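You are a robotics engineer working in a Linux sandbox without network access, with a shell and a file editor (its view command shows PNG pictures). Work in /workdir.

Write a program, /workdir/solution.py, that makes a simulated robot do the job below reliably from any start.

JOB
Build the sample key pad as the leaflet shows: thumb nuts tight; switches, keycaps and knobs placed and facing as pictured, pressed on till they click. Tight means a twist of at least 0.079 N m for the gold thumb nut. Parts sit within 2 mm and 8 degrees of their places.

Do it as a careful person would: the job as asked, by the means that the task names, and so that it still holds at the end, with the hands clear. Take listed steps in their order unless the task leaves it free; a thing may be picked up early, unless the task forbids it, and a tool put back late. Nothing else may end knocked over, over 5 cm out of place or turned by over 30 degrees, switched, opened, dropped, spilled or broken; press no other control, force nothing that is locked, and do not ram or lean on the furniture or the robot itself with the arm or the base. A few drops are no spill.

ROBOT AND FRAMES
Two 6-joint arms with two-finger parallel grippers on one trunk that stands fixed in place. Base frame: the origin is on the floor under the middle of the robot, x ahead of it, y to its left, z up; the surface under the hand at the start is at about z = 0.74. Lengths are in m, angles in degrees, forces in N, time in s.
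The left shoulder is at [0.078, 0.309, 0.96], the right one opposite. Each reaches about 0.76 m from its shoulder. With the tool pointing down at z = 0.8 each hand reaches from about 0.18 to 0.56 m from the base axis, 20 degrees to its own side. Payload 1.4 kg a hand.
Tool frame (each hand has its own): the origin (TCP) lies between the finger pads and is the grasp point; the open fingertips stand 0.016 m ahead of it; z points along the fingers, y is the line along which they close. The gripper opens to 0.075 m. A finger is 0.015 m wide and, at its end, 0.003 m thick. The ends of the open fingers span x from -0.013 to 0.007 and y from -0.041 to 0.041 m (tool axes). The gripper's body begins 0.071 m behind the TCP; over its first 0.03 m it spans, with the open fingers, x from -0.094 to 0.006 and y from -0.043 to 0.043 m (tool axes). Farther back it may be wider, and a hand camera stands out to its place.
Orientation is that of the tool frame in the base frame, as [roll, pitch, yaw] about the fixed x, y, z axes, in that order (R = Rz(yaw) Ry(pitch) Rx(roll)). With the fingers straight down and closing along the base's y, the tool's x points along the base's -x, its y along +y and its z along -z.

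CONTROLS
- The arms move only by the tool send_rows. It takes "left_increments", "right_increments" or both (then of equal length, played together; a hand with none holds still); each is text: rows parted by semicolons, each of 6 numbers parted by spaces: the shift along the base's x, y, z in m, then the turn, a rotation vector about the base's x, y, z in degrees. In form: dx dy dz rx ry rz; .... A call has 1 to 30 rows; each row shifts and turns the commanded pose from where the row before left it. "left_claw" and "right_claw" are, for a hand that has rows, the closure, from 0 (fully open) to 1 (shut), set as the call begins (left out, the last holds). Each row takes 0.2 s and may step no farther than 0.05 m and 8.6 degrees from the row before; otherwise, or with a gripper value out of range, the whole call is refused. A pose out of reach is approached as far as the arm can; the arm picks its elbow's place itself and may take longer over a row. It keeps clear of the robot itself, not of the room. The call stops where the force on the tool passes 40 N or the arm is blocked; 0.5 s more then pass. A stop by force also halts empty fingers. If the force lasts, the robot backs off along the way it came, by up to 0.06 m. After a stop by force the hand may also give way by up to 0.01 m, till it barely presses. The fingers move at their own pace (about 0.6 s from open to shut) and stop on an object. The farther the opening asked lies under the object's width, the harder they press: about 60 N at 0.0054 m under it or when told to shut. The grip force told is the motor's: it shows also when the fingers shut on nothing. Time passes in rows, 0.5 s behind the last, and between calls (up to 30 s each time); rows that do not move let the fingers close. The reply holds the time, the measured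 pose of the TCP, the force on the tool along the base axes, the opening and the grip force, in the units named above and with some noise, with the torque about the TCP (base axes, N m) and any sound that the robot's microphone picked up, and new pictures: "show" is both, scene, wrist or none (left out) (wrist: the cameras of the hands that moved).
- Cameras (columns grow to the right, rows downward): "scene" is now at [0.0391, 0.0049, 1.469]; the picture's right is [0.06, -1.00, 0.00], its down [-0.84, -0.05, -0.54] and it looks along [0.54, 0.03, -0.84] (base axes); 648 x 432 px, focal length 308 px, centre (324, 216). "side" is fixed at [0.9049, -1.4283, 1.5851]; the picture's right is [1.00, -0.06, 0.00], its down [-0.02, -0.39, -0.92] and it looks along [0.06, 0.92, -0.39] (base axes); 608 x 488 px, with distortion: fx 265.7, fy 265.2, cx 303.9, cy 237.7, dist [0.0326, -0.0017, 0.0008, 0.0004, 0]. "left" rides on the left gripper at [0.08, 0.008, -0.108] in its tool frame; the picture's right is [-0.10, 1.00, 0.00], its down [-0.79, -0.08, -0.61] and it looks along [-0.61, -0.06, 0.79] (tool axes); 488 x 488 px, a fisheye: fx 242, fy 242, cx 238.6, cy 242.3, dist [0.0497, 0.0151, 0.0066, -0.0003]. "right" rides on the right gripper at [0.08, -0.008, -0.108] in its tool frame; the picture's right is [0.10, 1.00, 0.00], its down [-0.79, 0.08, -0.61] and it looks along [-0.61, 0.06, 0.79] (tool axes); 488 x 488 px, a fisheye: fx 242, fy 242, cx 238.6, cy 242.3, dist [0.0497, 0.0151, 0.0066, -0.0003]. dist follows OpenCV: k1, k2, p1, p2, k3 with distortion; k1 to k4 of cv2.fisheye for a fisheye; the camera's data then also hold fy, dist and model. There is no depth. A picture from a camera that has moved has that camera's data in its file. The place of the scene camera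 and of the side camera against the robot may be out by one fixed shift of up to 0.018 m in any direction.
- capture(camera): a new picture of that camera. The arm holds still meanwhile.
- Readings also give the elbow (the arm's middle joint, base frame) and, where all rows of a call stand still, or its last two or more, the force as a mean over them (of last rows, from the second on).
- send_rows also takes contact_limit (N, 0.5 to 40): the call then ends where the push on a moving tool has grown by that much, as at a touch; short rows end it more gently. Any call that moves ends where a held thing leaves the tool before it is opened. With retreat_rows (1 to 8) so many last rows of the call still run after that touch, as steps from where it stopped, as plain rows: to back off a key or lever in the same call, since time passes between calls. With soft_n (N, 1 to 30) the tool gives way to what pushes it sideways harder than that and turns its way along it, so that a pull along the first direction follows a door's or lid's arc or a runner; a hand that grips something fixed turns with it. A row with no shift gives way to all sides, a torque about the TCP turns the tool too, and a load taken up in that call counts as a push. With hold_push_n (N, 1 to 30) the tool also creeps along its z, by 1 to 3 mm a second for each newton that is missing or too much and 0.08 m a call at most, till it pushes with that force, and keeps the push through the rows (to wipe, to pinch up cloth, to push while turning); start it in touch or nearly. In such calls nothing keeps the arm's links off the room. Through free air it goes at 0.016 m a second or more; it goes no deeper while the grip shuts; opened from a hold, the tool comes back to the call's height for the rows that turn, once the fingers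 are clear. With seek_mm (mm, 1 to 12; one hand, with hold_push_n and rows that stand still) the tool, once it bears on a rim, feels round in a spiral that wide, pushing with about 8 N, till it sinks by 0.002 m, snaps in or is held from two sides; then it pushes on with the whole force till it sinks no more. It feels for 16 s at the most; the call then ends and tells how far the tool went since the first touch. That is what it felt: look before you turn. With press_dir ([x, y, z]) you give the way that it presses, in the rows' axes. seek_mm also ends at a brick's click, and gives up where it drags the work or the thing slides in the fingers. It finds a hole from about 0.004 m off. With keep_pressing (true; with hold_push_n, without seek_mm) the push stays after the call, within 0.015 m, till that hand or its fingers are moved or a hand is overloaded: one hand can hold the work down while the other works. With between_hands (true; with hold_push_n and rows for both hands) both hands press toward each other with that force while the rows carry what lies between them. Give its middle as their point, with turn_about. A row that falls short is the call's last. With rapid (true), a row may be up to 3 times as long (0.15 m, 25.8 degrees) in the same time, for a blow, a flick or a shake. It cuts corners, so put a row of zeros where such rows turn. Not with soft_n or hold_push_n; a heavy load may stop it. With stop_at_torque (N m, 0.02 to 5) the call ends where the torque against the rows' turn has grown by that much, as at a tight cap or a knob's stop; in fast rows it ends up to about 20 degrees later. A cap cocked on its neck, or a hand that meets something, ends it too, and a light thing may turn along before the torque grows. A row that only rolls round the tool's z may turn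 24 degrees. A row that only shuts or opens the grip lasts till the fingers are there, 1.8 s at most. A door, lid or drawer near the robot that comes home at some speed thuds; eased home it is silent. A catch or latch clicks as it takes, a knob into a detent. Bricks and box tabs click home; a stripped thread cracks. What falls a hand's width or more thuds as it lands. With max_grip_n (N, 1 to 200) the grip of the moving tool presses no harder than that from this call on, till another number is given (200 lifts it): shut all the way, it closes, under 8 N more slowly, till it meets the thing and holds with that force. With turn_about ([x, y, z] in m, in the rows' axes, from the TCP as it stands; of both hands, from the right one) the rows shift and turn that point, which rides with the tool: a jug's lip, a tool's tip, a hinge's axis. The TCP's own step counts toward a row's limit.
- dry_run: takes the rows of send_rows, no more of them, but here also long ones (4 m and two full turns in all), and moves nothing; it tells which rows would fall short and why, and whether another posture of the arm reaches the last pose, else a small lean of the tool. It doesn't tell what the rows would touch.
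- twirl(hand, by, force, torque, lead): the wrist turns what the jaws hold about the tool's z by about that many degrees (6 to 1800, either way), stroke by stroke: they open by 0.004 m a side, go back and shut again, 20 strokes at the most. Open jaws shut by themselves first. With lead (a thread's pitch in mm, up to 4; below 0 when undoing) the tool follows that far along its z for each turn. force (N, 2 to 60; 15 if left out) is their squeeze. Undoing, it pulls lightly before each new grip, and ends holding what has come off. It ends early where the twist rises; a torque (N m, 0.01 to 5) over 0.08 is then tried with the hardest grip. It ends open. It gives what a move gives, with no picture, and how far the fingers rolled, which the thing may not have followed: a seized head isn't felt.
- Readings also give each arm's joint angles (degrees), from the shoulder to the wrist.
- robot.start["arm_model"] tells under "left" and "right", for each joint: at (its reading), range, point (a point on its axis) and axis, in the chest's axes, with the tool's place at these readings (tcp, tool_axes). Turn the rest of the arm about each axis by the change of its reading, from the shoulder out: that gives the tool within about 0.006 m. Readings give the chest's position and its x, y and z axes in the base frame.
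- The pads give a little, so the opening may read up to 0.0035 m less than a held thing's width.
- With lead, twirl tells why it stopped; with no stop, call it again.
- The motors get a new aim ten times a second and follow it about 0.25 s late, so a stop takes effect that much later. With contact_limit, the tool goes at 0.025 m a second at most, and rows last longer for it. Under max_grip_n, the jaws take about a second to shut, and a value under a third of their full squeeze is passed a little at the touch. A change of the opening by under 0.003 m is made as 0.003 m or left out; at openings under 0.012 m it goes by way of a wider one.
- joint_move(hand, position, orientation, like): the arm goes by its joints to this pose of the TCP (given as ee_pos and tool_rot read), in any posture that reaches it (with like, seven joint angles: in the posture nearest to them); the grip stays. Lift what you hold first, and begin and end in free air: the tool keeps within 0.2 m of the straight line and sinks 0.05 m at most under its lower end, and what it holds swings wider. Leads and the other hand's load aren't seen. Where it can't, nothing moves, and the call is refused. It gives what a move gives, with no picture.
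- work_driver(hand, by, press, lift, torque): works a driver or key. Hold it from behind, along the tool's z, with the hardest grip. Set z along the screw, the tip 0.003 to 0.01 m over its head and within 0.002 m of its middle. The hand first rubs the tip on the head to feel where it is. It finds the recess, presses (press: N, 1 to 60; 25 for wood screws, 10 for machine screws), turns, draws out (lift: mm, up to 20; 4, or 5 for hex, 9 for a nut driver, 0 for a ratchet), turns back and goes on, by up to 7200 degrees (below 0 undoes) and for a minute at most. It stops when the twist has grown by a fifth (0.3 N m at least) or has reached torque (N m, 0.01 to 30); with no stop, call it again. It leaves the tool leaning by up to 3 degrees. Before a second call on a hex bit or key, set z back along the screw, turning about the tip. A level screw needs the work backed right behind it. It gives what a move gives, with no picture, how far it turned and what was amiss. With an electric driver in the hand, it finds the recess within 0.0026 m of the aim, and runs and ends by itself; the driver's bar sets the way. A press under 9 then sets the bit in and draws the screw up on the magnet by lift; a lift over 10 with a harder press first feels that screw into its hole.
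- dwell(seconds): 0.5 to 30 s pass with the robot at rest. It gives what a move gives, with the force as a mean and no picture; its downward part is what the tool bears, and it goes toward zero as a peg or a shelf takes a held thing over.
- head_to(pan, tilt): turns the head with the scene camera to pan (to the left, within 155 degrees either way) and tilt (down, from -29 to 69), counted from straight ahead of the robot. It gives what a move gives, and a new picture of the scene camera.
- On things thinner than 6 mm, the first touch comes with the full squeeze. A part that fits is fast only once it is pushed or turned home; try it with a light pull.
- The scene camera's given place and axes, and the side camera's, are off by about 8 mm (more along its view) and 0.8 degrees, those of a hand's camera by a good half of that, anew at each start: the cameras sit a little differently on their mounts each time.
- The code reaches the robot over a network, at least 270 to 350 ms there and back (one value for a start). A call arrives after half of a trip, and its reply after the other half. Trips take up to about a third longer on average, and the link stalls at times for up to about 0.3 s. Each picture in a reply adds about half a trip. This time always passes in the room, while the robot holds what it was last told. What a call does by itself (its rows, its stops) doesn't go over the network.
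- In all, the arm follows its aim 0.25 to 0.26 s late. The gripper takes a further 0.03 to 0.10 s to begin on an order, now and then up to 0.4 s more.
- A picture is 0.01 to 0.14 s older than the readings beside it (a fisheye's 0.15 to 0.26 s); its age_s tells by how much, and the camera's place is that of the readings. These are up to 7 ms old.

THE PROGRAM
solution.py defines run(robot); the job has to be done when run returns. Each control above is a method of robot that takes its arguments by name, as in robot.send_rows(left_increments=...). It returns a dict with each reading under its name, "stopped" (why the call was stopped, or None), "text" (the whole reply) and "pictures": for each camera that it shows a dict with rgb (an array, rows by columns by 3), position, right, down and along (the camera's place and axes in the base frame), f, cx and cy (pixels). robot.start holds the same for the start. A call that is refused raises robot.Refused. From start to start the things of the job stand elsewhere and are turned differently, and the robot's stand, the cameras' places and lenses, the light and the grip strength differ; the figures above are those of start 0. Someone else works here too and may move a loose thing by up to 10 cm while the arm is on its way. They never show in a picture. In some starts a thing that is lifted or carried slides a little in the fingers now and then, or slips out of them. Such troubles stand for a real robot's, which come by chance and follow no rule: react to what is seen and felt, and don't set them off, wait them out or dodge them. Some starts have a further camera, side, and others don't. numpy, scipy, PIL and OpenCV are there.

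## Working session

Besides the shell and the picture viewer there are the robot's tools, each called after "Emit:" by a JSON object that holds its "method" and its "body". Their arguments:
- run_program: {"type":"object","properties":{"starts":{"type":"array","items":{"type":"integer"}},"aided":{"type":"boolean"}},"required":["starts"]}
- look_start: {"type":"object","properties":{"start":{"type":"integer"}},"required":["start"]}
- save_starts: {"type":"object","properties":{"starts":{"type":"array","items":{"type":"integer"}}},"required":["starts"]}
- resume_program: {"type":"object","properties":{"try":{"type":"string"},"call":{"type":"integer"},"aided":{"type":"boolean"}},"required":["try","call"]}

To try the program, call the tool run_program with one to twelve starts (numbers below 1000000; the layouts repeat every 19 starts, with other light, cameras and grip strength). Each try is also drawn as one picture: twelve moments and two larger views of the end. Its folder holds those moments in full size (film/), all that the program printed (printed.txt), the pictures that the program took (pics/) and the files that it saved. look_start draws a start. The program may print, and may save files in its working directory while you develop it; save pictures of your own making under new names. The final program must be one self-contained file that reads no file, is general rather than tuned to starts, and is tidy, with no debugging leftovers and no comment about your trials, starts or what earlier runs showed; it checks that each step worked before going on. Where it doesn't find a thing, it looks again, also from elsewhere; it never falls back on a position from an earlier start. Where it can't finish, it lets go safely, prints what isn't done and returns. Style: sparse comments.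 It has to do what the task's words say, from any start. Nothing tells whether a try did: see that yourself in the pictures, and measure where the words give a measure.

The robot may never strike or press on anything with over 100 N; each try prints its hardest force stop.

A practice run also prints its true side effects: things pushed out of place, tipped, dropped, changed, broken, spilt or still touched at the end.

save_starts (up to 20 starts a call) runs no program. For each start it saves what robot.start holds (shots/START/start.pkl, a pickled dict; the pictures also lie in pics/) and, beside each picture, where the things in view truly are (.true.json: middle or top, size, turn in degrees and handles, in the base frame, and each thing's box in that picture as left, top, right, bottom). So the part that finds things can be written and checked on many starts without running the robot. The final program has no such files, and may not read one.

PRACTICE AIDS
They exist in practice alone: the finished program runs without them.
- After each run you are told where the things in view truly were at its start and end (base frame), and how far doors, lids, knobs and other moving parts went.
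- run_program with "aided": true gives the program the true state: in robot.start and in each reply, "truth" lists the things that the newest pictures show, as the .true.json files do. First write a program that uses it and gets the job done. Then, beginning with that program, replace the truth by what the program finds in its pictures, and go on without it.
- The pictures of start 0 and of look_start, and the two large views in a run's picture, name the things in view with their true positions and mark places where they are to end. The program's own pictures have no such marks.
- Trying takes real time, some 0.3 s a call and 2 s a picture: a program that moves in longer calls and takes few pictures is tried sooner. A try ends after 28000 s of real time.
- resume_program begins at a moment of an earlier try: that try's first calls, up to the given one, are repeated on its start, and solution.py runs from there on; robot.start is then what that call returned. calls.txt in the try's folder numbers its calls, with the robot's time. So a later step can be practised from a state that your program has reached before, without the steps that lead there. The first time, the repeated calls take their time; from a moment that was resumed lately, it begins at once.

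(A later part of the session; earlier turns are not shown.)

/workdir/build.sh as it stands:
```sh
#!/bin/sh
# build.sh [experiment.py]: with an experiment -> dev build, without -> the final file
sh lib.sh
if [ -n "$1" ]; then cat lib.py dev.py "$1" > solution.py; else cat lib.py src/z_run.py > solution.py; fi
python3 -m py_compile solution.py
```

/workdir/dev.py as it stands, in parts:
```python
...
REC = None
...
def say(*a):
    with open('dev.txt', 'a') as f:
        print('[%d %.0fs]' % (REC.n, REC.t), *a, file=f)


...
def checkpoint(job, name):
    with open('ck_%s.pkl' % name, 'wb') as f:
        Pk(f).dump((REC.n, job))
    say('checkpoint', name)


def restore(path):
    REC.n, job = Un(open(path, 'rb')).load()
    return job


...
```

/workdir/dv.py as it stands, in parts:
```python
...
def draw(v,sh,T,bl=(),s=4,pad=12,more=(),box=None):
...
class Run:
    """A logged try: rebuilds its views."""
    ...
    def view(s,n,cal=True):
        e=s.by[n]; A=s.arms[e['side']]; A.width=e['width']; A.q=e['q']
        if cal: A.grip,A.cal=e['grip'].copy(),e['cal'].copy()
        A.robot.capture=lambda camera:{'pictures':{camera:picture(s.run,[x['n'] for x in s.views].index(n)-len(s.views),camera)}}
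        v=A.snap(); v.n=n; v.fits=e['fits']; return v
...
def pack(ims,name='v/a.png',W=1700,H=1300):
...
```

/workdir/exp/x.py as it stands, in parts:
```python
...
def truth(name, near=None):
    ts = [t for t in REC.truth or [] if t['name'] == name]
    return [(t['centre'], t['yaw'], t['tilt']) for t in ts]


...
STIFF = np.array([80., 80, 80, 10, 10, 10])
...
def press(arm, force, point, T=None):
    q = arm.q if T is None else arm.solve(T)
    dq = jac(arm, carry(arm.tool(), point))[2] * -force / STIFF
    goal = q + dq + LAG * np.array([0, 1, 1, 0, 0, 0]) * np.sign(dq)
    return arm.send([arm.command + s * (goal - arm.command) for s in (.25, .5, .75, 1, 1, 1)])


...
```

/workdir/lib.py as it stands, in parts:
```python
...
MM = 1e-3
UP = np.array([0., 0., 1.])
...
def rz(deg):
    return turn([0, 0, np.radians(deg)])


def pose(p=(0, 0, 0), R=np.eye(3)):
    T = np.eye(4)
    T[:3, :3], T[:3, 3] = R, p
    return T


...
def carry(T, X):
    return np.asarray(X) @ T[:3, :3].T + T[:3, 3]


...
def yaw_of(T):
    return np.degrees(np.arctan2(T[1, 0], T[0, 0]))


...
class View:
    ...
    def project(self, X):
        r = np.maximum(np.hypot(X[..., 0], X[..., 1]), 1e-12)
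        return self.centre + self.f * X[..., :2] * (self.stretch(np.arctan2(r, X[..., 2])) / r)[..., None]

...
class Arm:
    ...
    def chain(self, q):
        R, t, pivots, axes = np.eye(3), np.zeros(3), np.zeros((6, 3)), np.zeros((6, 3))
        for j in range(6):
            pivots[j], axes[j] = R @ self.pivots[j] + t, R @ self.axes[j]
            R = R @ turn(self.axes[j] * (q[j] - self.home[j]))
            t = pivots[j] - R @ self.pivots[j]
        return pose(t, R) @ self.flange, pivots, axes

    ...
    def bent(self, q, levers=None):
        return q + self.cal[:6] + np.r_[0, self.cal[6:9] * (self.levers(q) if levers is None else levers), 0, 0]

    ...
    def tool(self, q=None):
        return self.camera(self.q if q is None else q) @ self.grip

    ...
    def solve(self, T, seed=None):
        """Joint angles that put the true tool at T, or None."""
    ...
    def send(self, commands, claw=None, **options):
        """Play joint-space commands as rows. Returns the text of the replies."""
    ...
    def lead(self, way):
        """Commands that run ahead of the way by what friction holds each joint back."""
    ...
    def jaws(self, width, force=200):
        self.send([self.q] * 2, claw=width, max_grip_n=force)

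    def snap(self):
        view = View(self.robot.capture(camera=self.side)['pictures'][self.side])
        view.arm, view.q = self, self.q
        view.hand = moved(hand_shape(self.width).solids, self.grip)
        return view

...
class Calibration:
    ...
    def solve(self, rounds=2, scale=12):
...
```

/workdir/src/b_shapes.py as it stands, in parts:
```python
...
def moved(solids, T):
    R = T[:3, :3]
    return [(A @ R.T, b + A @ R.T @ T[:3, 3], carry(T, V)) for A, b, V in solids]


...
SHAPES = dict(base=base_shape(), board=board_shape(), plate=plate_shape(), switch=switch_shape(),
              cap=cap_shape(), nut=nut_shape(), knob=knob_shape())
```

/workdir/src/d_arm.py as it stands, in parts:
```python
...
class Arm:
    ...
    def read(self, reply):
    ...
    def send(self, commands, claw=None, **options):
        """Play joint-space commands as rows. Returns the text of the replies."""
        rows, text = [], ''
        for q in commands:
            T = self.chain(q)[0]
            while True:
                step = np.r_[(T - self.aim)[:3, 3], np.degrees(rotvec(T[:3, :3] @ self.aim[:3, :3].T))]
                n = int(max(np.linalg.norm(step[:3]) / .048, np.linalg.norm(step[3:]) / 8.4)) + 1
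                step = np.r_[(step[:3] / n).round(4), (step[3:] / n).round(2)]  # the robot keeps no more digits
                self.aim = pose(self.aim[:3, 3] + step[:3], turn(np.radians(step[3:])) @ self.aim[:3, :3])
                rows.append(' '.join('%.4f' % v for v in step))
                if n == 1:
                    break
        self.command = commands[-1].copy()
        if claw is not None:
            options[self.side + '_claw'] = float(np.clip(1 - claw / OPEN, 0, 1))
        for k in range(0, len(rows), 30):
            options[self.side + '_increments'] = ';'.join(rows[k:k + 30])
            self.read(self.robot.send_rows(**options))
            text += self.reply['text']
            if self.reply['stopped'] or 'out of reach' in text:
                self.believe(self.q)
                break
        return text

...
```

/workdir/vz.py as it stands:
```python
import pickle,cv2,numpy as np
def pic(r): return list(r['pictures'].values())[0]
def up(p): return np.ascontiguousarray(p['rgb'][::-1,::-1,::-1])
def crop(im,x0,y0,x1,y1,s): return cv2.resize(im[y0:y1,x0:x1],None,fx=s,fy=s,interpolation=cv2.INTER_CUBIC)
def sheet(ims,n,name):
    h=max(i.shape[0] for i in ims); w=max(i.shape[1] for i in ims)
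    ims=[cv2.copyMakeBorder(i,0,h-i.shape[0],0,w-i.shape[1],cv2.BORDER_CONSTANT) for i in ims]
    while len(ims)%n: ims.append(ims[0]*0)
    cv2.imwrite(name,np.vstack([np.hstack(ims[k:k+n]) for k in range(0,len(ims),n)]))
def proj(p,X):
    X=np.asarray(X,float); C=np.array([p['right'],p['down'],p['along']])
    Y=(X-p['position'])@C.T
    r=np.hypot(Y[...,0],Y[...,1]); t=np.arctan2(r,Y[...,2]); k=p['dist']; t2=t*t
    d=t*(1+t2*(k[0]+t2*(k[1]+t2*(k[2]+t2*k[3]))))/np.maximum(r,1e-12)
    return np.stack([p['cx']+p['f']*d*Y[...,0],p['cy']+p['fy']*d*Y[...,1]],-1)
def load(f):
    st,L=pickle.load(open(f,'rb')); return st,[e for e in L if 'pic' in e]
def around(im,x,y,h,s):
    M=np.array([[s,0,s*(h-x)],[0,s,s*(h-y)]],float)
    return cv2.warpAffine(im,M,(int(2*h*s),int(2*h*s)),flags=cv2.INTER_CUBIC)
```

```bash
cd /workdir && cat runs/023_start0/dev.txt | cut -c1-170
```

```text
[323 621s] resync [ 0.08 -0.73 -0.49  0.29 -0.    0.08]
[325 625s] see plain silver knob q 0.63 n 107 moved [-5.56  2.78 -0.5   0.06  0.04 -1.31]
[327 628s] see plain silver knob q 0.45 n 108 moved [-0.48 -0.23 -0.19  0.01  0.15 -0.08]
[327 628s] at grasp [2.28 0.32 1.57] [-0.1  0.6  0.9]
[328 632s] at grasp [ 1.44  0.08 -0.86] [0.  0.5 0.5]
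[329 633s] gripped 0.0165 60.6 [[ 1.65  0.09 -0.96]] [ 0.  -0.2 -0.6]
[329 633s] hold [ 0.93  0.   -0.96  0.03 -0.01 -0.08]
[331 635s] held plain silver knob q 0.61 n 59 moved [-0.47 -0.05 -0.26  0.24  0.92 -0.  ]
[331 635s] hold [ 0.46 -0.04 -1.22  0.26  0.91 -0.08]
[333 639s] held plain silver knob q 0.81 n 59 moved [-0.    0.09 -0.04 -0.52  0.31 -0.  ]
[333 639s] see pad q 0.55 n 613 moved [ 0.53  1.17 -0.    1.5  -0.25 -0.76]
[333 639s]    part off seat [ 0.94  1.39 19.63  1.42 -0.11  0.99]
[335 641s] held plain silver knob q 0.80 n 59 moved [ 0.01 -0.03 -0.09 -0.06  0.11 -0.  ]
[335 641s] see pad q 0.55 n 614 moved [-0.23 -0.34  0.19  0.22 -0.19  0.23]
[335 641s]    part off seat [-1.06 -0.18 13.9   0.36 -0.11 -0.28]
[337 645s] peck [-0.1   1.09 11.34  0.  ] [-0.73  1.13 10.4   0.1 ] F 3.9
[339 650s] peck [ 0.25 -0.55 12.4  -0.07] [-0.87  0.86 10.5   0.03] F 4.6
[341 654s] peck [-0.31  1.46 11.75 -0.08] [-0.62  1.63 10.4  -0.08] F 3.2
[343 658s] peck [-0.82  0.73 14.1  -0.02] [-3.06  2.27 10.52 -0.  ] F 2.7
[345 662s] peck [-0.3   0.59 12.74  0.1 ] [-1.03  1.44 10.34  0.13] F 3.4
[347 666s] peck [ 0.1   0.85 12.34  0.1 ] [-0.41  0.58 10.21  0.07] F 6.0
[349 670s] peck [-0.99  0.18 12.15  0.02] [-2.2   0.8  10.31  0.02] F 4.4
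[350 670s] held plain silver knob q 0.79 n 61 moved [ 0.18 -0.02 -0.15 -0.11 -0.07 -0.  ]
[350 670s] see pad q 0.58 n 615 moved [ 1.58  1.26  0.49 -0.97 -0.36 -0.12]
[350 670s]    part off seat [-0.66  2.56  9.46 -0.94 -0.16  0.15]
[352 675s] peck [ 0.57  0.21 12.86  0.04] [-1.38  1.59  9.47  0.11] F 3.3
[354 680s] peck [-0.41  0.31 12.24  0.1 ] [-1.8   1.96  9.47 -0.01] F 2.3
[356 684s] peck [-1.37  0.31 12.29 -0.15] [-2.57  1.36  9.25 -0.04] F 3.7
[358 688s] peck [-0.97  1.54  9.96  0.1 ] [-1.21  0.88  9.24  0.  ] F 4.3
[360 692s] peck [-0.17  1.98 12.52  0.09] [-1.75  3.39  9.28 -0.15] F 1.3
[362 697s] last [-1.43  1.19 11.61  0.25] [-2.01  1.52  9.06  0.29] F 2.8
[364 701s] last [-0.31  0.73 12.13 -0.23] [-1.86  1.84  9.37 -0.22] F 2.9
[366 705s] last [ 0.49 -0.87 13.    0.16] [-0.98  0.38  9.25  0.18] F 2.6
[368 709s] last [ 0.22  0.11 11.08 -0.15] [-0.76  0.97  9.15 -0.06] F 4.5
[370 714s] last [-0.37  0.04 11.91  0.09] [-1.81  1.48  9.05  0.12] F 3.1
[372 718s] last [-0.46  0.26 11.4  -0.06] [-1.5   0.79  8.86 -0.06] F 2.6
[374 722s] last [-0.44  0.18 12.18 -0.  ] [-1.8   1.06  8.97  0.05] F 3.4
[376 726s] last [-0.06  0.24 12.8   0.07] [-2.24  1.28  9.13 -0.01] F 3.1
[378 730s] last [-0.33  0.81 10.98  0.09] [-1.1   1.78  8.97  0.08] F 4.4
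[380 735s] last [-0.88  0.24 13.76 -0.03] [-3.79  1.87  9.1  -0.1 ] F 1.3
[382 739s] last [-0.68  0.47 11.5  -0.01] [-2.17  1.05  8.86 -0.02] F 4.5
[384 743s] last [-0.15  0.58 13.74  0.09] [-2.9   1.78  8.85  0.01] F 2.7
[385 743s] held plain silver knob q 0.76 n 59 moved [ 0.49 -0.04  0.17 -0.36 -1.4   0.  ]
[385 743s] see pad q 0.52 n 576 moved [-0.77 -0.6  -0.84  0.86  0.12  0.1 ]
[385 743s]    part off seat [-3.1   0.67  9.93  0.84 -0.65 -0.1 ]
[386 746s]    push 5 [-3.1   1.    9.72  0.94 -0.65 -0.1 ] F [-0.4  1.   7.5] T [0.01, -0.02, 0.0] w 16.5
[387 748s]    push 8 [-2.67  1.63  9.73  0.98 -0.7   0.04] F [-0.5  0.2 10.6] T [0.06, 0.01, 0.0] w 16.5
[388 750s]    push 11 [-2.88  1.65  9.54  1.05 -0.68 -0.02] F [-0.3 -0.4 12.9] T [0.04, -0.04, -0.01] w 16.5
[389 752s]    push 14 [-2.3   2.4   9.34  1.09 -0.63  0.15] F [-0.4 -0.7 15.7] T [0.04, -0.01, -0.01] w 16.5
[390 754s]    push 18 [-2.3   2.81  9.05  1.09 -0.63  0.17] F [ 0.3 -1.  20.7] T [0.05, -0.1, 0.0] w 16.5
[391 756s]    push 22 [-2.8   2.39  8.86  1.02 -0.66  0.08] F [-0.5  0.3 24.8] T [0.07, -0.04, 0.0] w 16.5
[392 758s]    push 26 [-4.58  3.75  7.75  1.22 -0.41  0.08] F [-1.  -0.6 29.4] T [0.1, -0.09, 0.01] w 16.5
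[394 760s] held plain silver knob q 0.79 n 59 moved [ 0.08  0.01  0.08  0.01 -0.52  0.  ]
[394 760s] see pad q 0.53 n 567 moved [-2.19 -1.35 -0.84 -0.78  1.01  0.49]
[394 760s]    part off seat [-3.85  1.37 11.64 -0.19 -0.16 -0.33]
[394 760s] [([0.54, -0.168, 0.748], -33.0, 0), ([0.29, -0.004, 0.784], -15.0, 2)] [([0.291, 0.028, 0.76], -90.0, 0)]
[397 764s] [([0.54, -0.168, 0.748], -33.0, 0), ([0.284, -0.017, 0.772], -29.0, 90)]
[397 764s] checkpoint knob
[399 770s] see gold thumb nut q 0.77 n 73 moved [-5.52 -0.32 -0.44 -0.04 -0.02  0.09]
[401 773s] see gold thumb nut q 0.71 n 73 moved [ 0.11  2.05  0.02 -0.02  0.1  -0.13]
[401 773s] at grasp [-0.74  2.73 -1.44] [-0.2  0.3 -0.4]
[402 776s] at grasp [ 1.81 -0.92  0.73] [-0.7  0.1 -0.3]
[403 777s] gripped 0.0125 60.3 [[ 1.79 -1.24  0.62]] [ 0.3 -0.3 -0.3]
[403 777s] hold [ 0.96  0.    0.63 -0.12 -0.29  0.18]
[405 779s] held gold thumb nut q 0.67 n 31 moved [ 0.19 -0.06 -0.25 -0.14 -0.59 -0.  ]
[405 779s] hold [ 1.16 -0.06  0.38 -0.26 -0.88  0.18]
[407 786s] held gold thumb nut q 0.55 n 31 moved [ 0.08  0.05  0.02  0.01  0.1  -0.  ]
[407 786s] see pad q 0.47 n 870 moved [ 0.13  2.06  0.11 -0.25  0.37 -0.3 ]
[407 786s]    part off seat [ 1.91  3.85 16.61  0.    0.67  0.52]
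[409 788s] held gold thumb nut q 0.41 n 31 moved [ 0.   -0.04 -0.03  0.03 -0.   -0.  ]
[409 788s] see pad q 0.56 n 764 moved [ 0.97  1.11 -0.3   0.34  0.18 -0.58]
[409 788s]    part off seat [ 0.76  2.08 10.6   0.71 -0.01  0.7 ]
[411 792s] peck [-1.53  1.47 10.34 -0.31] [-1.65  1.59 10.23 -0.3 ] F 5.2
[413 796s] peck [ 0.34 -0.58  8.57  0.28] [1.11 0.14 7.67 0.41] F 4.0
[414 798s]    >> send_rows heard: thud, thud
[415 800s] peck [0.69 1.15 7.57 0.1 ] [0.94 1.28 7.26 0.01] F 3.5
[417 804s] peck [-0.03  1.56  8.68  0.03] [-0.08  1.12  7.21  0.13] F 3.7
[419 808s] peck [ 0.84 -0.4  10.06 -0.03] [ 0.42 -0.32  9.96  0.02] F 4.6
[421 812s] peck [ 0.52  1.31  8.92 -0.08] [0.64 1.58 7.31 0.08] F 2.0
[423 817s] peck [-0.9  -0.73 10.19  0.11] [-0.91 -0.78 10.03  0.11] F 4.3
[425 821s] peck [ 0.    1.48  9.53 -0.01] [ 0.74  1.87  7.14 -0.06] F 5.8
[427 825s] peck [-0.01 -0.69  9.96  0.23] [-0.39 -0.73  9.79  0.21] F 5.4
[428 825s] held gold thumb nut q 0.45 n 30 moved [ 0.15  0.1   0.03 -0.03  0.52 -0.  ]
[428 825s] see pad q 0.56 n 683 moved [ 1.27 -1.42 -0.51 -0.49 -0.05 -0.96]
[428 825s]    part off seat [-0.88 -3.4  10.29 -0.34  0.92  1.17]
[430 830s] peck [-0.95  1.5  10.5  -0.11] [-1.03  1.4  10.45 -0.4 ] F 6.0
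[432 834s] peck [0.67 0.56 7.69 0.49] [0.22 0.6  7.43 0.41] F 5.6
[434 838s] peck [ 0.65  1.    7.67 -0.09] [ 0.49  1.    7.57 -0.09] F 5.4
[436 842s] peck [-2.48 -1.02 10.46  0.07] [-2.77 -1.03 10.36  0.05] F 5.5
[438 846s] peck [-0.92 -0.41 10.65 -0.04] [-0.82 -0.33 10.56  0.05] F 5.1
[440 850s] peck [ 0.47  1.12  8.02 -0.12] [ 0.24  1.07  7.77 -0.09] F 4.0
[442 854s] peck [1.29 1.29 8.52 0.19] [1.43 0.95 7.98 0.23] F 3.2
[443 854s] held gold thumb nut q 0.56 n 30 moved [-0.03  0.07 -0.   -0.    0.54  0.  ]
[443 854s] see pad q 0.59 n 651 moved [-0.05 -2.28  1.28 -0.06 -0.53 -0.21]
[443 854s]    part off seat [-0.48 -0.73  5.92  0.23  0.54  0.44]
[445 856s] held gold thumb nut q 0.56 n 30 moved [-0.04 -0.03 -0.02  0.13  0.39 -0.  ]
[445 856s] see pad q 0.62 n 643 moved [ 0.33 -0.26 -0.2  -0.05 -0.2   0.1 ]
[445 856s]    part off seat [-0.42 -0.75  5.5   0.35  0.85  0.39]
[445 856s] [([0.287, -0.058, 0.774], -157.0, 1)] [([0.289, 0.026, 0.76], -92.0, 0)]
[445 856s] checkpoint nut
```

```bash
cd /workdir && export OMP_NUM_THREADS=1 OPENBLAS_NUM_THREADS=1 && python3 - <<'E'
from dv import *
R=Run('023_start0'); ims=[]
for n in (335,350,385):
    v=R.view(n); F={f[0]:f for f in v.fits}; T=F['pad'][2]
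    c=v.project(carry(T,[.055,0,.02]))
    ims.append(draw(v,SHAPES['pad'],T,v.hand+moved(SHAPES['knob'].solids,F['knob'][2]),s=5,box=np.r_[c-[55,80],c+[55,95]].round(),more=[(SHAPES['knob'],F['knob'][2],v.hand)]))
pack(ims)
E
```

```text
(no output)
```

View /workdir/v/a.png

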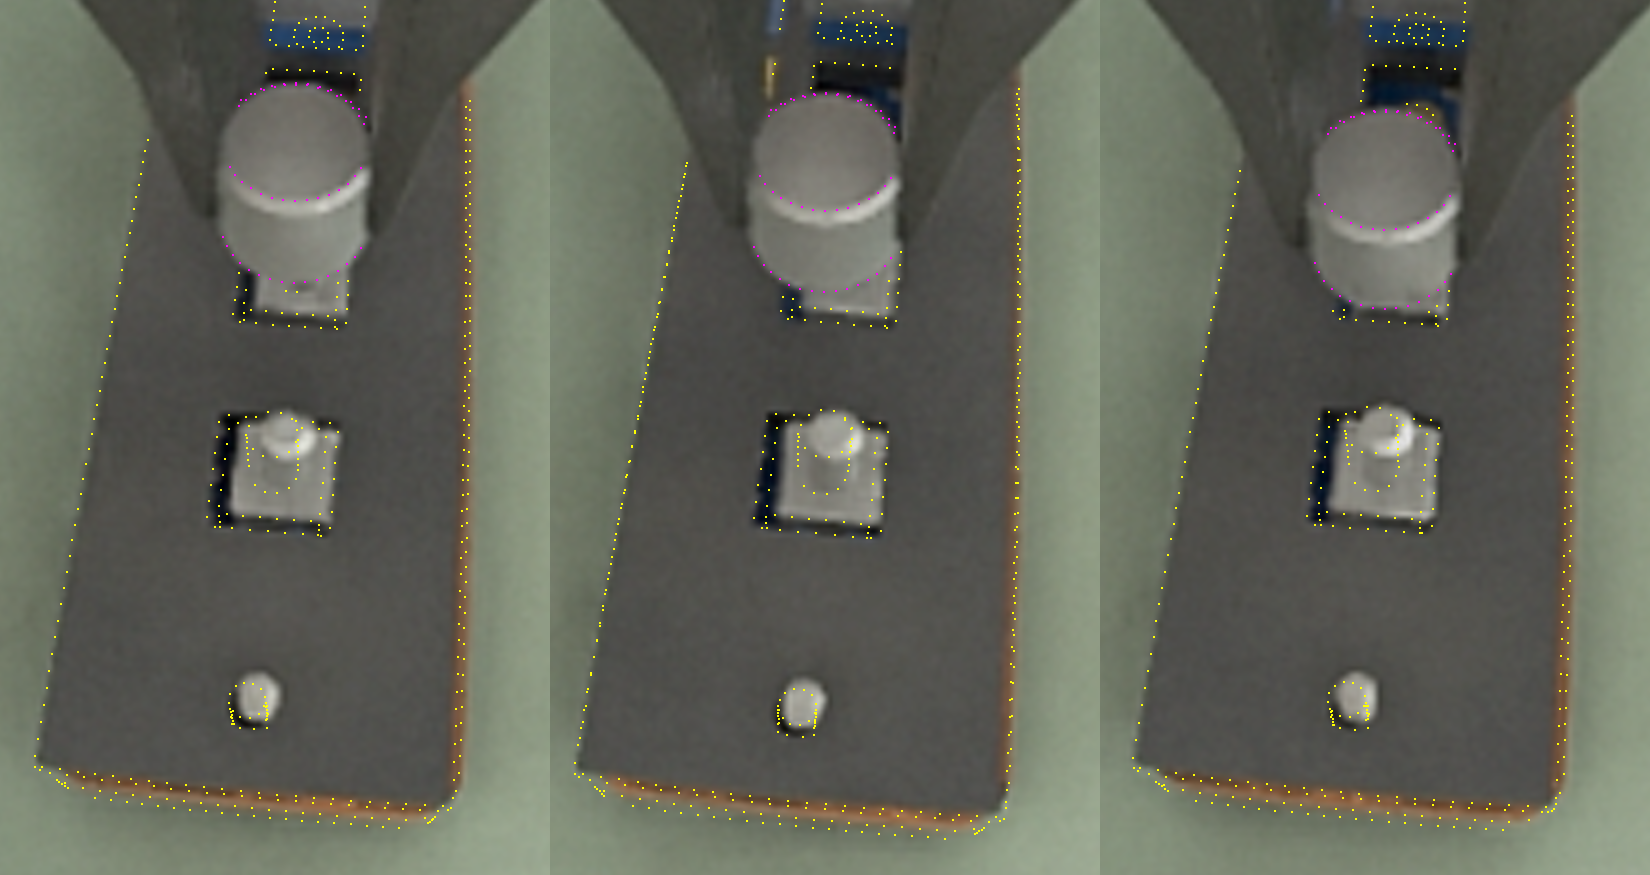

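```bash
cd /workdir
cat >> exp/h2.py <<'E'


def spin(arm, axis, start, a0, a1, push, z, step=8., **options):
    """Turn the tool, which stood at start, about the upright through axis."""
    n = int(abs(a1 - a0) / step) + 1
    way, loads = [arm.q], []
    for a in np.linspace(a0, a1, n + 1)[1:]:
        T = pose(axis + z * UP) @ pose(R=rz(a)) @ pose(-axis) @ start
        q = arm.solve(T, way[-1])
        _, pivots, axes = arm.chain(arm.bent(q))
        way.append(q)
        loads.append(np.cross(axes, axis - pivots)[:, 2] * -push / STIFF)
    commands = [c + l for c, l in zip(arm.lead(way[1:]), loads)]
    return arm.send(commands + commands[-1:], **options)
E
cat > exp/e1.py <<'E'


def main(robot):
    B, pad, seat = restore('/workdir/runs/023_start0/ck_nut.pkl')
    arm = B.arms[1]
    start = arm.tool()
    nut = start @ arm.hold
    axis = nut[:3, 3].copy()
    say(yaw_of(start), np.degrees(arm.q))
    def log(tag):
        p = (arm.tool() @ arm.hold)[:3, 3] - axis
        say(tag, p / MM, 'h %.1f' % yaw_of(arm.tool()), 'F', arm.force, 'T', arm.reply['right_ft_torque'], 'lag6 %.2f' % np.degrees(arm.command - arm.q)[5], 'w %.1f g %.0f' % (arm.width / MM, arm.reply['right_grip_force']))
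        return p[2]
    z = 0
    arm.send([arm.command] * 2, claw=0, max_grip_n=15)
    log('grip')
    for stroke in range(5):
        for a in (0, -60, -120):
            spin(arm, axis, start, a, a - 60, 3, z)
            z = log('turn %d' % (a - 60))
        arm.snap()
        say(truth('gold thumb nut'), truth('key pad base'))
        if stroke == 0:
            press(arm, -3, arm.hold[:3, 3])
            log('pull')
        arm.send([arm.q] * 2, claw=.022)
        spin(arm, axis, start, -180, 0, 0, z)
        log('back')
        arm.send([arm.q] * 2, claw=0, max_grip_n=15)
        log('grip')
    checkpoint((B, pad, seat, start, axis, z), 'nut')
E
cat exp/h1.py exp/h2.py exp/e1.py > exp/x.py && sh build.sh exp/x.py
```

```text
(no output)
```

Emit:
{"method": "resume_program", "body": {"try": "023_start0", "call": 445, "aided": true}}

```text
start 0: the program ran to its end; ended at 946 s after 37 calls; force stops 0; side effects: wkey knob1 on the floor; wkey nut0 is still touched; picture: runs/024_start0/film.png
truly, at the start (base frame, m): key pad base middle [0.454, 0.014, 0.755], turned -9.0 degrees; key pad board middle [0.417, 0.297, 0.752], turned -115.0 degrees; switch plate middle [0.582, 0.289, 0.758], turned -89.0 degrees; gold thumb nut middle [0.418, -0.159, 0.747], turned 106.0 degrees; plain silver knob middle [0.54, -0.168, 0.748], turned -33.0 degrees; gold thumb nut middle [0.605, -0.203, 0.747], turned -24.0 degrees; plain silver knob middle [0.396, -0.222, 0.748], turned -45.0 degrees; red key switch middle [0.69, -0.264, 0.748], turned -80.0 degrees; brown key switch middle [0.584, -0.06, 0.748], turned 172.0 degrees; blue key switch middle [0.351, -0.207, 0.748], turned 69.0 degrees; yellow key switch middle [0.682, -0.153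, 0.748], turned 113.0 degrees; white back keycap middle [0.667, 0.056, 0.745], turned 68.0 degrees; green play keycap middle [0.518, 0.192, 0.745], turned -55.0 degrees; orange pause keycap middle [0.607, 0.101, 0.745], turned -157.0 degrees; grey skip keycap middle [0.485, -0.274, 0.745], turned 59.0 degrees; corroded grey battery middle [0.61, -0.46, 0.766], turned -90.0 degrees
truly, at the end (base frame, m): key pad base middle [0.289, 0.026, 0.755], turned -92.0 degrees; key pad board middle [0.29, 0.026, 0.766], turned -92.0 degrees; switch plate middle [0.289, 0.026, 0.76], turned -92.0 degrees; gold thumb nut middle [0.287, -0.059, 0.773], turned 24.0 degrees; plain silver knob middle [0.54, -0.168, 0.748], turned -33.0 degrees; brown key switch middle [0.584, -0.06, 0.748], turned 172.0 degrees; blue key switch middle [0.289, 0.046, 0.766], turned 88.0 degrees; yellow key switch middle [0.682, -0.153, 0.748], turned 113.0 degrees; white back keycap middle [0.667, 0.056, 0.745], turned 68.0 degrees; green play keycap middle [0.518, 0.192, 0.745], turned -55.0 degrees; orange pause keycap middle [0.607, 0.101, 0.745], turned -157.0 degrees; grey skip keycap middle [0.289, 0.046, 0.775], turned 89.0 degrees
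calls 482 pictures 5 sim 945.8 real 207
```

```bash
cd /workdir && cat runs/024_start0/dev.txt | cut -c1-170
```

```text
[445 0s] -51.99761754589772 [ 52.81  30.84 112.41  39.28  89.39 -78.7 ]
[446 858s] grip [ 0.1  -0.1   0.09] h -52.1 F [-0.3 -0.1  3.5] T [0.03, 0.03, 0.03] lag6 0.02 w 13.0 g 19
[447 861s] turn -60 [-1.22 -0.03 -0.34] h -112.1 F [-1.6 -1.4  2.9] T [0.01, 0.01, 0.04] lag6 0.20 w 13.0 g 20
[448 864s] turn -120 [-0.71  1.7  -0.63] h -171.7 F [0.7 1.8 2.7] T [-0.07, 0.07, 0.03] lag6 0.40 w 13.0 g 19
[449 866s] turn -180 [ 1.04  2.02 -1.09] h 128.0 F [-1.2  1.4 -1.8] T [-0.04, -0.05, 0.03] lag6 0.33 w 13.0 g 19
[450 866s] [([0.287, -0.058, 0.774], 24.0, 0)] [([0.289, 0.027, 0.755], -92.0, 0)]
[451 869s] pull [ 0.52  3.84 -0.53] h 128.0 F [ 1.3  0.6 -4.4] T [0.0, 0.06, 0.02] lag6 -0.16 w 13.0 g 19
[453 876s] back [-0.46 -0.42 -0.61] h -52.0 F [1.1 0.8 0.1] T [0.0, -0.04, 0.01] lag6 -0.53 w 22.0 g 0
[454 877s] grip [-0.37 -0.12 -0.7 ] h -52.1 F [ 0.3 -0.3  0.2] T [-0.04, 0.01, -0.03] lag6 -0.10 w 13.5 g 18
[455 880s] turn -60 [-1.47  0.26 -1.64] h -112.0 F [-1.3 -1.8  2. ] T [0.0, -0.04, 0.02] lag6 0.31 w 13.0 g 16
[456 883s] turn -120 [-0.35  1.46 -1.64] h -172.0 F [0.6 1.5 2.4] T [-0.01, 0.0, -0.01] lag6 0.26 w 13.0 g 16
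[457 886s] turn -180 [ 1.04  2.18 -2.1 ] h 128.1 F [-0.2  1.5  1.3] T [-0.02, 0.02, 0.0] lag6 0.26 w 13.0 g 16
[458 886s] [([0.287, -0.058, 0.774], -156.0, 0)] [([0.289, 0.026, 0.755], -92.0, 0)]
[460 893s] back [-0.09 -0.51 -2.  ] h -51.9 F [ 0.4  0.1 -0.4] T [0.0, 0.01, 0.02] lag6 -0.42 w 22.0 g 0
[461 894s] grip [ 0.2  -0.93 -1.91] h -52.0 F [ 1.3  0.3 -0.4] T [0.04, 0.01, 0.0] lag6 -0.00 w 13.2 g 17
[462 897s] turn -60 [-1.53 -0.41 -2.65] h -111.8 F [-2.  -1.1  3. ] T [-0.03, -0.01, 0.01] lag6 0.53 w 13.0 g 16
[463 900s] turn -120 [-1.14  1.33 -2.69] h -171.9 F [0.2 1.  1.9] T [-0.02, 0.01, 0.04] lag6 0.31 w 13.0 g 16
[464 903s] turn -180 [ 0.91  2.56 -3.24] h 127.9 F [0.8 2.1 1.2] T [-0.02, -0.02, 0.03] lag6 0.06 w 13.0 g 16
[465 903s] [([0.287, -0.059, 0.773], 24.0, 0)] [([0.289, 0.026, 0.755], -92.0, 0)]
[467 910s] back [ 0.08 -1.73 -3.51] h -51.9 F [0.3 0.5 0.4] T [0.01, -0.05, -0.03] lag6 -0.21 w 22.0 g 0
[468 912s] grip [ 0.54 -1.53 -3.67] h -51.9 F [-0.1  0.3  0.7] T [0.0, 0.04, 0.02] lag6 -0.02 w 13.2 g 17
[469 914s] turn -60 [-2.17 -1.5  -4.3 ] h -111.9 F [-1.  -0.2  1.8] T [0.0, -0.04, 0.01] lag6 0.35 w 13.2 g 17
[470 917s] turn -120 [-2.25  1.27 -4.81] h -171.7 F [-1.   1.8  0.7] T [-0.1, -0.03, 0.01] lag6 0.40 w 13.2 g 17
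[471 920s] turn -180 [-0.01  3.28 -4.85] h 128.1 F [0.1 0.5 0.9] T [-0.04, 0.1, 0.0] lag6 0.21 w 13.2 g 17
[472 920s] [([0.287, -0.059, 0.773], -157.0, 0)] [([0.289, 0.026, 0.755], -92.0, 0)]
[474 927s] back [-0.17 -1.9  -5.28] h -51.9 F [1.2 0.3 0.2] T [0.05, -0.01, -0.07] lag6 -0.24 w 22.2 g 0
[475 929s] grip [ 0.56 -1.69 -5.35] h -52.0 F [0.4 0.  0.1] T [-0.07, 0.09, -0.02] lag6 -0.09 w 13.5 g 17
[476 931s] turn -60 [-2.14 -1.19 -6.05] h -112.1 F [-1.7 -1.   2.3] T [-0.02, -0.06, 0.01] lag6 0.20 w 13.2 g 16
[477 934s] turn -120 [-2.31  1.59 -6.39] h -171.9 F [-0.4  1.7  1.8] T [-0.05, -0.03, 0.02] lag6 0.18 w 13.2 g 16
[478 937s] turn -180 [ 0.11  3.18 -6.82] h 128.2 F [-0.8  1.2  1.2] T [-0.03, 0.03, 0.05] lag6 0.26 w 13.2 g 16
[479 937s] [([0.287, -0.059, 0.773], 24.0, 0)] [([0.289, 0.026, 0.755], -92.0, 0)]
[481 944s] back [ 1.21 -0.04 -7.28] h -51.8 F [ 0.9  1.3 -0.6] T [-0.01, -0.01, -0.01] lag6 -0.14 w 22.2 g 0
[482 946s] grip [ 0.75 -1.9  -7.14] h -52.0 F [-1.4 -1.7 -1.1] T [0.07, -0.07, 0.0] lag6 0.00 w 13.2 g 18
[482 946s] checkpoint nut
```

```bash
cd /workdir
python3 - <<'E'
s=open('src/d_arm.py').read()
s=s.replace("""                n = int(max(np.linalg.norm(step[:3]) / .048, np.linalg.norm(step[3:]) / 8.4)) + 1
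""","""                n = int(max(np.linalg.norm(step[:3]) / .048, np.linalg.norm(step[3:]) / 8.4) / pace) + 1
""").replace("""        rows, text = [], ''
""","""        rows, text, pace = [], '', 3 if options.get('rapid') else 1
""")
open('src/d_arm.py','w').write(s)
s=open('exp/h2.py').read()
s=s.replace("return arm.send(commands + commands[-1:], **options)","return arm.send([arm.q] * wait + commands, **options)").replace("z, step=8., **options","z, step=8., wait=0, **options")
open('exp/h2.py','w').write(s)
E
cat > exp/e1.py <<'E'


def main(robot):
    B, pad, seat, start, axis, z = restore('/workdir/runs/024_start0/ck_nut.pkl')
    arm = B.arms[1]
    def log(tag):
        p = (arm.tool() @ arm.hold)[:3, 3] - axis
        say(tag, p / MM, 'h %.1f' % yaw_of(arm.tool()), 'F', arm.force, 'T', arm.reply['right_ft_torque'], 'lag6 %.2f' % np.degrees(arm.command - arm.q)[5], 'w %.1f g %.0f' % (arm.width / MM, arm.reply['right_grip_force']), np.degrees(arm.q[5]).round())
    z = -.002
    spin(arm, axis, start, 0, 25, 0, z, 8, 2, claw=.026)
    for stroke in range(9):
        spin(arm, axis, start, 25, -190, 1, z, 16, 5, claw=0, max_grip_n=8, rapid=True, stop_at_torque=.08)
        log('turn')
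        stopped = arm.reply['stopped']
        arm.snap()
        say(truth('gold thumb nut')[-1], truth('key pad base'))
        if stopped:
            break
        spin(arm, axis, start, -190, 25, 0, z, 20, 2, claw=.026, rapid=True)
        log('back')
    checkpoint((B, pad, seat, start, axis, z), 'nut')
E
cat exp/h1.py exp/h2.py exp/e1.py > exp/x.py && sh build.sh exp/x.py
```

```text
(no output)
```

Emit:
{"method": "resume_program", "body": {"try": "024_start0", "call": 482, "aided": true}}

```text
start 0: the program ran to its end; ended at 1034 s after 28 calls; force stops 0; side effects: wkey knob1 on the floor; picture: runs/025_start0/film.png
truly, at the start (base frame, m): key pad base middle [0.454, 0.014, 0.755], turned -9.0 degrees; key pad board middle [0.417, 0.297, 0.752], turned -115.0 degrees; switch plate middle [0.582, 0.289, 0.758], turned -89.0 degrees; gold thumb nut middle [0.418, -0.159, 0.747], turned 106.0 degrees; plain silver knob middle [0.54, -0.168, 0.748], turned -33.0 degrees; gold thumb nut middle [0.605, -0.203, 0.747], turned -24.0 degrees; plain silver knob middle [0.396, -0.222, 0.748], turned -45.0 degrees; red key switch middle [0.69, -0.264, 0.748], turned -80.0 degrees; brown key switch middle [0.584, -0.06, 0.748], turned 172.0 degrees; blue key switch middle [0.351, -0.207, 0.748], turned 69.0 degrees; yellow key switch middle [0.682, -0.153, 0.748], turned 113.0 degrees; white back keycap middle [0.667, 0.056, 0.745], turned 68.0 degrees; green play keycap middle [0.518, 0.192, 0.745], turned -55.0 degrees; orange pause keycap middle [0.607, 0.101, 0.745], turned -157.0 degrees; grey skip keycap middle [0.485, -0.274, 0.745], turned 59.0 degrees; corroded grey battery middle [0.61, -0.46, 0.766], turned -90.0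 degrees
truly, at the end (base frame, m): key pad base middle [0.289, 0.026, 0.755], turned -92.0 degrees; key pad board middle [0.29, 0.025, 0.766], turned -92.0 degrees; switch plate middle [0.289, 0.025, 0.76], turned -92.0 degrees; gold thumb nut middle [0.286, -0.059, 0.77], turned 159.0 degrees; plain silver knob middle [0.54, -0.168, 0.748], turned -33.0 degrees; gold thumb nut middle [0.605, -0.203, 0.747], turned -24.0 degrees; red key switch middle [0.69, -0.264, 0.748], turned -80.0 degrees; brown key switch middle [0.584, -0.06, 0.748], turned 172.0 degrees; blue key switch middle [0.289, 0.045, 0.766], turned 88.0 degrees; yellow key switch middle [0.682, -0.153, 0.748], turned 113.0 degrees; white back keycap middle [0.667, 0.056, 0.745], turned 68.0 degrees; green play keycap middle [0.518, 0.192, 0.745], turned -55.0 degrees; orange pause keycap middle [0.607, 0.101, 0.745], turned -157.0 degrees; grey skip keycap middle [0.289, 0.045, 0.775], turned 89.0 degrees
calls 510 pictures 9 sim 1034.1 real 157
```

```bash
cd /workdir && cat runs/025_start0/dev.txt | cut -c1-270
```

```text
[484 953s] turn [ 1.48  1.16 -4.03] h 117.9 F [ 0.8  1.4 -1. ] T [-0.03, -0.03, 0.02] lag6 0.32 w 13.5 g 8 96.0
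[485 953s] ([0.605, -0.203, 0.747], -24.0, 0) [([0.289, 0.026, 0.755], -92.0, 0)]
[486 957s] back [ 0.31 -0.94 -1.33] h -26.6 F [1.1 1.7 0. ] T [0.0, 0.01, -0.03] lag6 0.04 w 26.5 g 0 -104.0
[487 963s] turn [ 0.16  2.9  -2.52] h 118.1 F [0.8 0.1 1.9] T [0.0, 0.0, 0.01] lag6 0.30 w 13.2 g 10 96.0
[488 963s] ([0.605, -0.203, 0.747], -24.0, 0) [([0.289, 0.026, 0.755], -92.0, 0)]
[489 967s] back [ 0.62 -0.22 -1.23] h -26.9 F [ 1.4  0.4 -0.1] T [0.0, 0.02, -0.02] lag6 -0.28 w 26.2 g 0 -104.0
[490 972s] turn [ 0.48  2.95 -1.73] h 117.8 F [1.  2.2 0.8] T [-0.07, 0.04, 0.01] lag6 0.17 w 13.5 g 8 96.0
[491 972s] ([0.605, -0.203, 0.747], -24.0, 0) [([0.289, 0.026, 0.755], -92.0, 0)]
[492 976s] back [ 1.13 -1.16 -0.83] h -26.8 F [0.1 0.9 0.3] T [-0.01, -0.01, -0.03] lag6 0.02 w 26.2 g 0 -104.0
[493 982s] turn [ 0.42  2.98 -1.08] h 118.4 F [ 0.3  1.8 -1.1] T [0.03, 0.0, -0.01] lag6 0.73 w 13.2 g 8 96.0
[494 982s] ([0.605, -0.203, 0.747], -24.0, 0) [([0.289, 0.026, 0.755], -92.0, 0)]
[495 986s] back [ 1.42 -0.67 -2.22] h -27.1 F [0.3 1.2 0.3] T [0.0, -0.03, -0.02] lag6 -0.38 w 26.2 g 0 -103.0
[496 990s] turn [ 0.33  2.88 -2.65] h 118.1 F [ 0.3  1.7 -0.1] T [-0.06, -0.01, 0.01] lag6 0.32 w 13.5 g 7 96.0
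[497 990s] ([0.605, -0.203, 0.747], -24.0, 0) [([0.289, 0.026, 0.755], -92.0, 0)]
[498 995s] back [ 0.08 -0.71 -2.33] h -27.0 F [ 0.4  0.3 -1.7] T [-0.01, -0.01, -0.07] lag6 -0.36 w 26.5 g 0 -103.0
[499 1000s] turn [ 1.1   1.83 -3.  ] h 118.1 F [0.3 0.6 0.4] T [-0.01, 0.05, 0.01] lag6 0.45 w 13.5 g 7 96.0
[500 1000s] ([0.605, -0.203, 0.747], -24.0, 0) [([0.289, 0.026, 0.755], -92.0, 0)]
[501 1004s] back [ 0.51 -1.14 -1.94] h -27.0 F [-0.4 -0.1 -0.1] T [0.05, 0.01, -0.04] lag6 -0.30 w 26.2 g 0 -103.0
[502 1009s] turn [ 0.43  2.15 -3.72] h 118.3 F [ 0.   1.1 -1.6] T [-0.01, -0.04, 0.03] lag6 0.79 w 13.5 g 5 96.0
[503 1009s] ([0.605, -0.203, 0.747], -24.0, 0) [([0.289, 0.026, 0.755], -92.0, 0)]
[504 1013s] back [-0.59 -1.77 -2.84] h -26.7 F [-0.2 -0.7 -0.6] T [0.01, 0.02, -0.02] lag6 -0.14 w 25.5 g 0 -104.0
[505 1020s] turn [ 0.65  1.94 -4.28] h 118.1 F [ 0.2  0.4 -0.4] T [-0.04, 0.0, -0.01] lag6 0.48 w 13.5 g 8 96.0
[506 1020s] ([0.605, -0.203, 0.747], -24.0, 0) [([0.289, 0.026, 0.755], -92.0, 0)]
[507 1024s] back [-0.42 -0.81 -0.64] h -26.8 F [ 1.   1.6 -1. ] T [0.01, 0.0, -0.04] lag6 -0.11 w 26.5 g 0 -104.0
[508 1030s] turn [-0.75  3.59 -3.14] h 118.3 F [ 0.3  1.7 -0.3] T [0.0, -0.02, 0.02] lag6 0.37 w 13.5 g 7 96.0
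[509 1030s] ([0.605, -0.203, 0.747], -24.0, 0) [([0.289, 0.026, 0.755], -92.0, 0)]
[510 1034s] back [-0.22 -0.94 -2.06] h -26.8 F [ 0.   1.7 -0.5] T [-0.02, 0.03, 0.0] lag6 -0.18 w 26.5 g 0 -104.0
[510 1034s] checkpoint nut
```

```bash
cd /workdir && cat > exp/e1.py <<'E'


def main(robot):
    B, pad, seat, start, axis, z = restore('/workdir/runs/025_start0/ck_nut.pkl')
    arm = B.arms[1]
    def log(tag):
        p = (arm.tool() @ arm.hold)[:3, 3] - axis
        t = [t for t in REC.truth if t['name'] == 'gold thumb nut' and t['centre'][2] > .76]
        say(tag, p / MM, 'h %.1f' % yaw_of(arm.tool()), 'F', arm.force, 'T', arm.reply['right_ft_torque'], 'lag6 %.2f' % np.degrees(arm.command - arm.q)[5], 'w %.1f g %.0f' % (arm.width / MM, arm.reply['right_grip_force']), t[0]['yaw'], truth('key pad base')[0][1])
    spin(arm, axis, start, 25, -60, 0, z, 20, 0, rapid=True)
    arm.send([arm.q] * 3, claw=0, max_grip_n=200)
    log('grip')
    a = -60
    for b in (-61, -62, -63, -65, -67, -70, -74, -78, -84, -90, -88, -86, -84, -80, -74, -66, -56, -40, -60, -75, -80, -85, -90):
        spin(arm, axis, start, a, b, 0, z, 3)
        a = b
        if b % 2 == 0:
            arm.snap()
        log(b)
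    arm.jaws(.026)
E
cat exp/h1.py exp/h2.py exp/e1.py > exp/x.py && sh build.sh exp/x.py
```

```text
(no output)
```

Emit:
{"method": "resume_program", "body": {"try": "025_start0", "call": 510, "aided": true}}

```text
start 0: the program ran to its end; ended at 1081 s after 43 calls; force stops 0; side effects: wkey knob1 on the floor; picture: runs/026_start0/film.png
truly, at the start (base frame, m): key pad base middle [0.454, 0.014, 0.755], turned -9.0 degrees; key pad board middle [0.417, 0.297, 0.752], turned -115.0 degrees; switch plate middle [0.582, 0.289, 0.758], turned -89.0 degrees; gold thumb nut middle [0.418, -0.159, 0.747], turned 106.0 degrees; plain silver knob middle [0.54, -0.168, 0.748], turned -33.0 degrees; gold thumb nut middle [0.605, -0.203, 0.747], turned -24.0 degrees; plain silver knob middle [0.396, -0.222, 0.748], turned -45.0 degrees; red key switch middle [0.69, -0.264, 0.748], turned -80.0 degrees; brown key switch middle [0.584, -0.06, 0.748], turned 172.0 degrees; blue key switch middle [0.351, -0.207, 0.748], turned 69.0 degrees; yellow key switch middle [0.682, -0.153, 0.748], turned 113.0 degrees; white back keycap middle [0.667, 0.056, 0.745], turned 68.0 degrees; green play keycap middle [0.518, 0.192, 0.745], turned -55.0 degrees; orange pause keycap middle [0.607, 0.101, 0.745], turned -157.0 degrees; grey skip keycap middle [0.485, -0.274, 0.745], turned 59.0 degrees; corroded grey battery middle [0.61, -0.46, 0.766], turned -90.0 degrees
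truly, at the end (base frame, m): key pad base middle [0.289, 0.027, 0.755], turned -92.0 degrees; key pad board middle [0.289, 0.026, 0.766], turned -92.0 degrees; switch plate middle [0.288, 0.026, 0.76], turned -92.0 degrees; gold thumb nut middle [0.285, -0.058, 0.77], turned 148.0 degrees; plain silver knob middle [0.54, -0.168, 0.748], turned -33.0 degrees; gold thumb nut middle [0.605, -0.203, 0.747], turned -24.0 degrees; red key switch middle [0.69, -0.264, 0.748], turned -80.0 degrees; brown key switch middle [0.584, -0.06, 0.748], turned 172.0 degrees; blue key switch middle [0.289, 0.046, 0.766], turned 88.0 degrees; yellow key switch middle [0.682, -0.153, 0.748], turned 113.0 degrees; white back keycap middle [0.667, 0.056, 0.745], turned 68.0 degrees; green play keycap middle [0.518, 0.192, 0.745], turned -55.0 degrees; orange pause keycap middle [0.607, 0.101, 0.745], turned -157.0 degrees; grey skip keycap middle [0.289, 0.046, 0.775], turned 88.0 degrees
calls 553 pictures 17 sim 1080.8 real 145
```

```bash
cd /workdir && cat runs/026_start0/dev.txt | cut -c1-270
```

```text
[512 1038s] grip [-1.66  0.27 -3.7 ] h -111.9 F [-1.   0.3  0.4] T [0.01, 0.05, 0.02] lag6 0.05 w 13.0 g 61 159.0 -92.0
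[513 1038s] -61 [-1.38 -0.67 -3.64] h -112.2 F [-2.1 -0.2 -2.6] T [-0.09, -0.07, 0.07] lag6 1.04 w 13.0 g 60 159.0 -92.0
[515 1040s] -62 [-1.24 -0.32 -3.64] h -112.6 F [-0.7 -0.4 -3.9] T [-0.01, -0.04, 0.18] lag6 1.52 w 12.7 g 60 159.0 -92.0
[516 1041s] -63 [-1.49 -0.31 -3.66] h -113.3 F [-1.7 -0.6 -2.4] T [-0.06, -0.09, 0.16] lag6 1.92 w 12.7 g 60 159.0 -92.0
[517 1042s] -65 [-2.51  0.22 -3.54] h -115.8 F [-1.3 -0.3 -3.8] T [-0.06, 0.01, 0.17] lag6 1.12 w 12.7 g 60 158.0 -93.0
[518 1044s] -67 [-2.83  0.49 -3.65] h -117.8 F [-1.4 -1.7 -1.7] T [-0.01, 0.07, 0.19] lag6 1.26 w 12.7 g 60 158.0 -93.0
[520 1045s] -70 [-2.93  0.17 -3.61] h -120.8 F [-0.7  0.6 -2.1] T [-0.04, -0.05, 0.12] lag6 1.17 w 12.7 g 60 158.0 -93.0
[522 1047s] -74 [-3.28 -0.16 -3.71] h -124.6 F [-1.   0.1 -0.3] T [0.05, 0.06, 0.12] lag6 1.38 w 12.5 g 59 158.0 -93.0
[524 1049s] -78 [-3.23 -0.16 -3.65] h -128.2 F [-1.9 -0.3 -3. ] T [-0.03, 0.0, 0.2] lag6 1.65 w 12.5 g 60 157.0 -93.0
[526 1051s] -84 [-4.48  0.25 -3.64] h -133.9 F [-1.2  0.2 -1.8] T [-0.14, -0.09, 0.22] lag6 1.83 w 12.5 g 60 153.0 -93.0
[528 1053s] -90 [-4.94  0.75 -3.31] h -139.9 F [-2.   0.5 -4.6] T [-0.09, 0.0, 0.33] lag6 1.79 w 12.5 g 59 148.0 -93.0
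[530 1054s] -88 [-4.42  0.56 -3.4 ] h -139.8 F [-1.1 -0.1 -2.8] T [0.02, -0.07, 0.07] lag6 -0.44 w 12.5 g 60 148.0 -93.0
[532 1056s] -86 [-3.59  0.73 -3.57] h -139.1 F [-1.1  2.  -1.1] T [-0.19, -0.04, -0.11] lag6 -1.60 w 12.5 g 60 149.0 -93.0
[534 1058s] -84 [-2.5   1.28 -3.52] h -137.1 F [-0.1  1.6 -2. ] T [-0.07, 0.04, -0.23] lag6 -1.63 w 12.5 g 60 150.0 -92.0
[536 1060s] -80 [ 1.1   1.45 -3.33] h -133.7 F [-0.7 -0.2 -2. ] T [-0.06, -0.1, -0.2] lag6 -1.84 w 12.5 g 60 151.0 -91.0
[538 1062s] -74 [ 1.52  1.52 -3.44] h -127.7 F [ 0.7  1.1 -1.5] T [-0.03, 0.11, -0.19] lag6 -1.79 w 12.5 g 60 156.0 -90.0
[540 1064s] -66 [ 1.69  1.57 -3.31] h -119.2 F [1.7 1.9 1.1] T [0.01, 0.12, -0.18] lag6 -1.35 w 12.5 g 60 164.0 -90.0
[542 1066s] -56 [ 2.74  1.28 -3.18] h -109.0 F [ 1.8  2.3 -0.3] T [-0.08, 0.13, -0.1] lag6 -1.00 w 12.5 g 60 174.0 -90.0
[544 1069s] -40 [ 3.25  0.71 -3.06] h -92.2 F [1.6 1.3 0.7] T [-0.05, 0.14, -0.02] lag6 -0.29 w 12.5 g 60 -169.0 -90.0
[546 1072s] -60 [ 0.81 -0.27 -3.34] h -111.2 F [ 0.2  0.  -0.1] T [0.03, 0.04, 0.12] lag6 1.16 w 12.5 g 60 173.0 -91.0
[547 1074s] -75 [-0.9   0.32 -3.59] h -125.5 F [-1.1 -0.3 -0.8] T [-0.1, -0.08, 0.21] lag6 1.50 w 12.5 g 60 160.0 -92.0
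[549 1076s] -80 [-1.44  0.37 -3.45] h -130.3 F [ 0.4  1.6 -2.1] T [-0.06, 0.04, 0.21] lag6 1.64 w 12.5 g 60 156.0 -92.0
[550 1078s] -85 [-2.28  0.64 -3.32] h -134.9 F [-0.2 -0.2 -1.6] T [-0.11, -0.05, 0.25] lag6 1.90 w 12.5 g 60 152.0 -92.0
[552 1079s] -90 [-2.08  0.9  -3.45] h -140.0 F [-1.   0.6 -1.6] T [-0.16, -0.03, 0.29] lag6 1.91 w 12.5 g 60 148.0 -92.0
```

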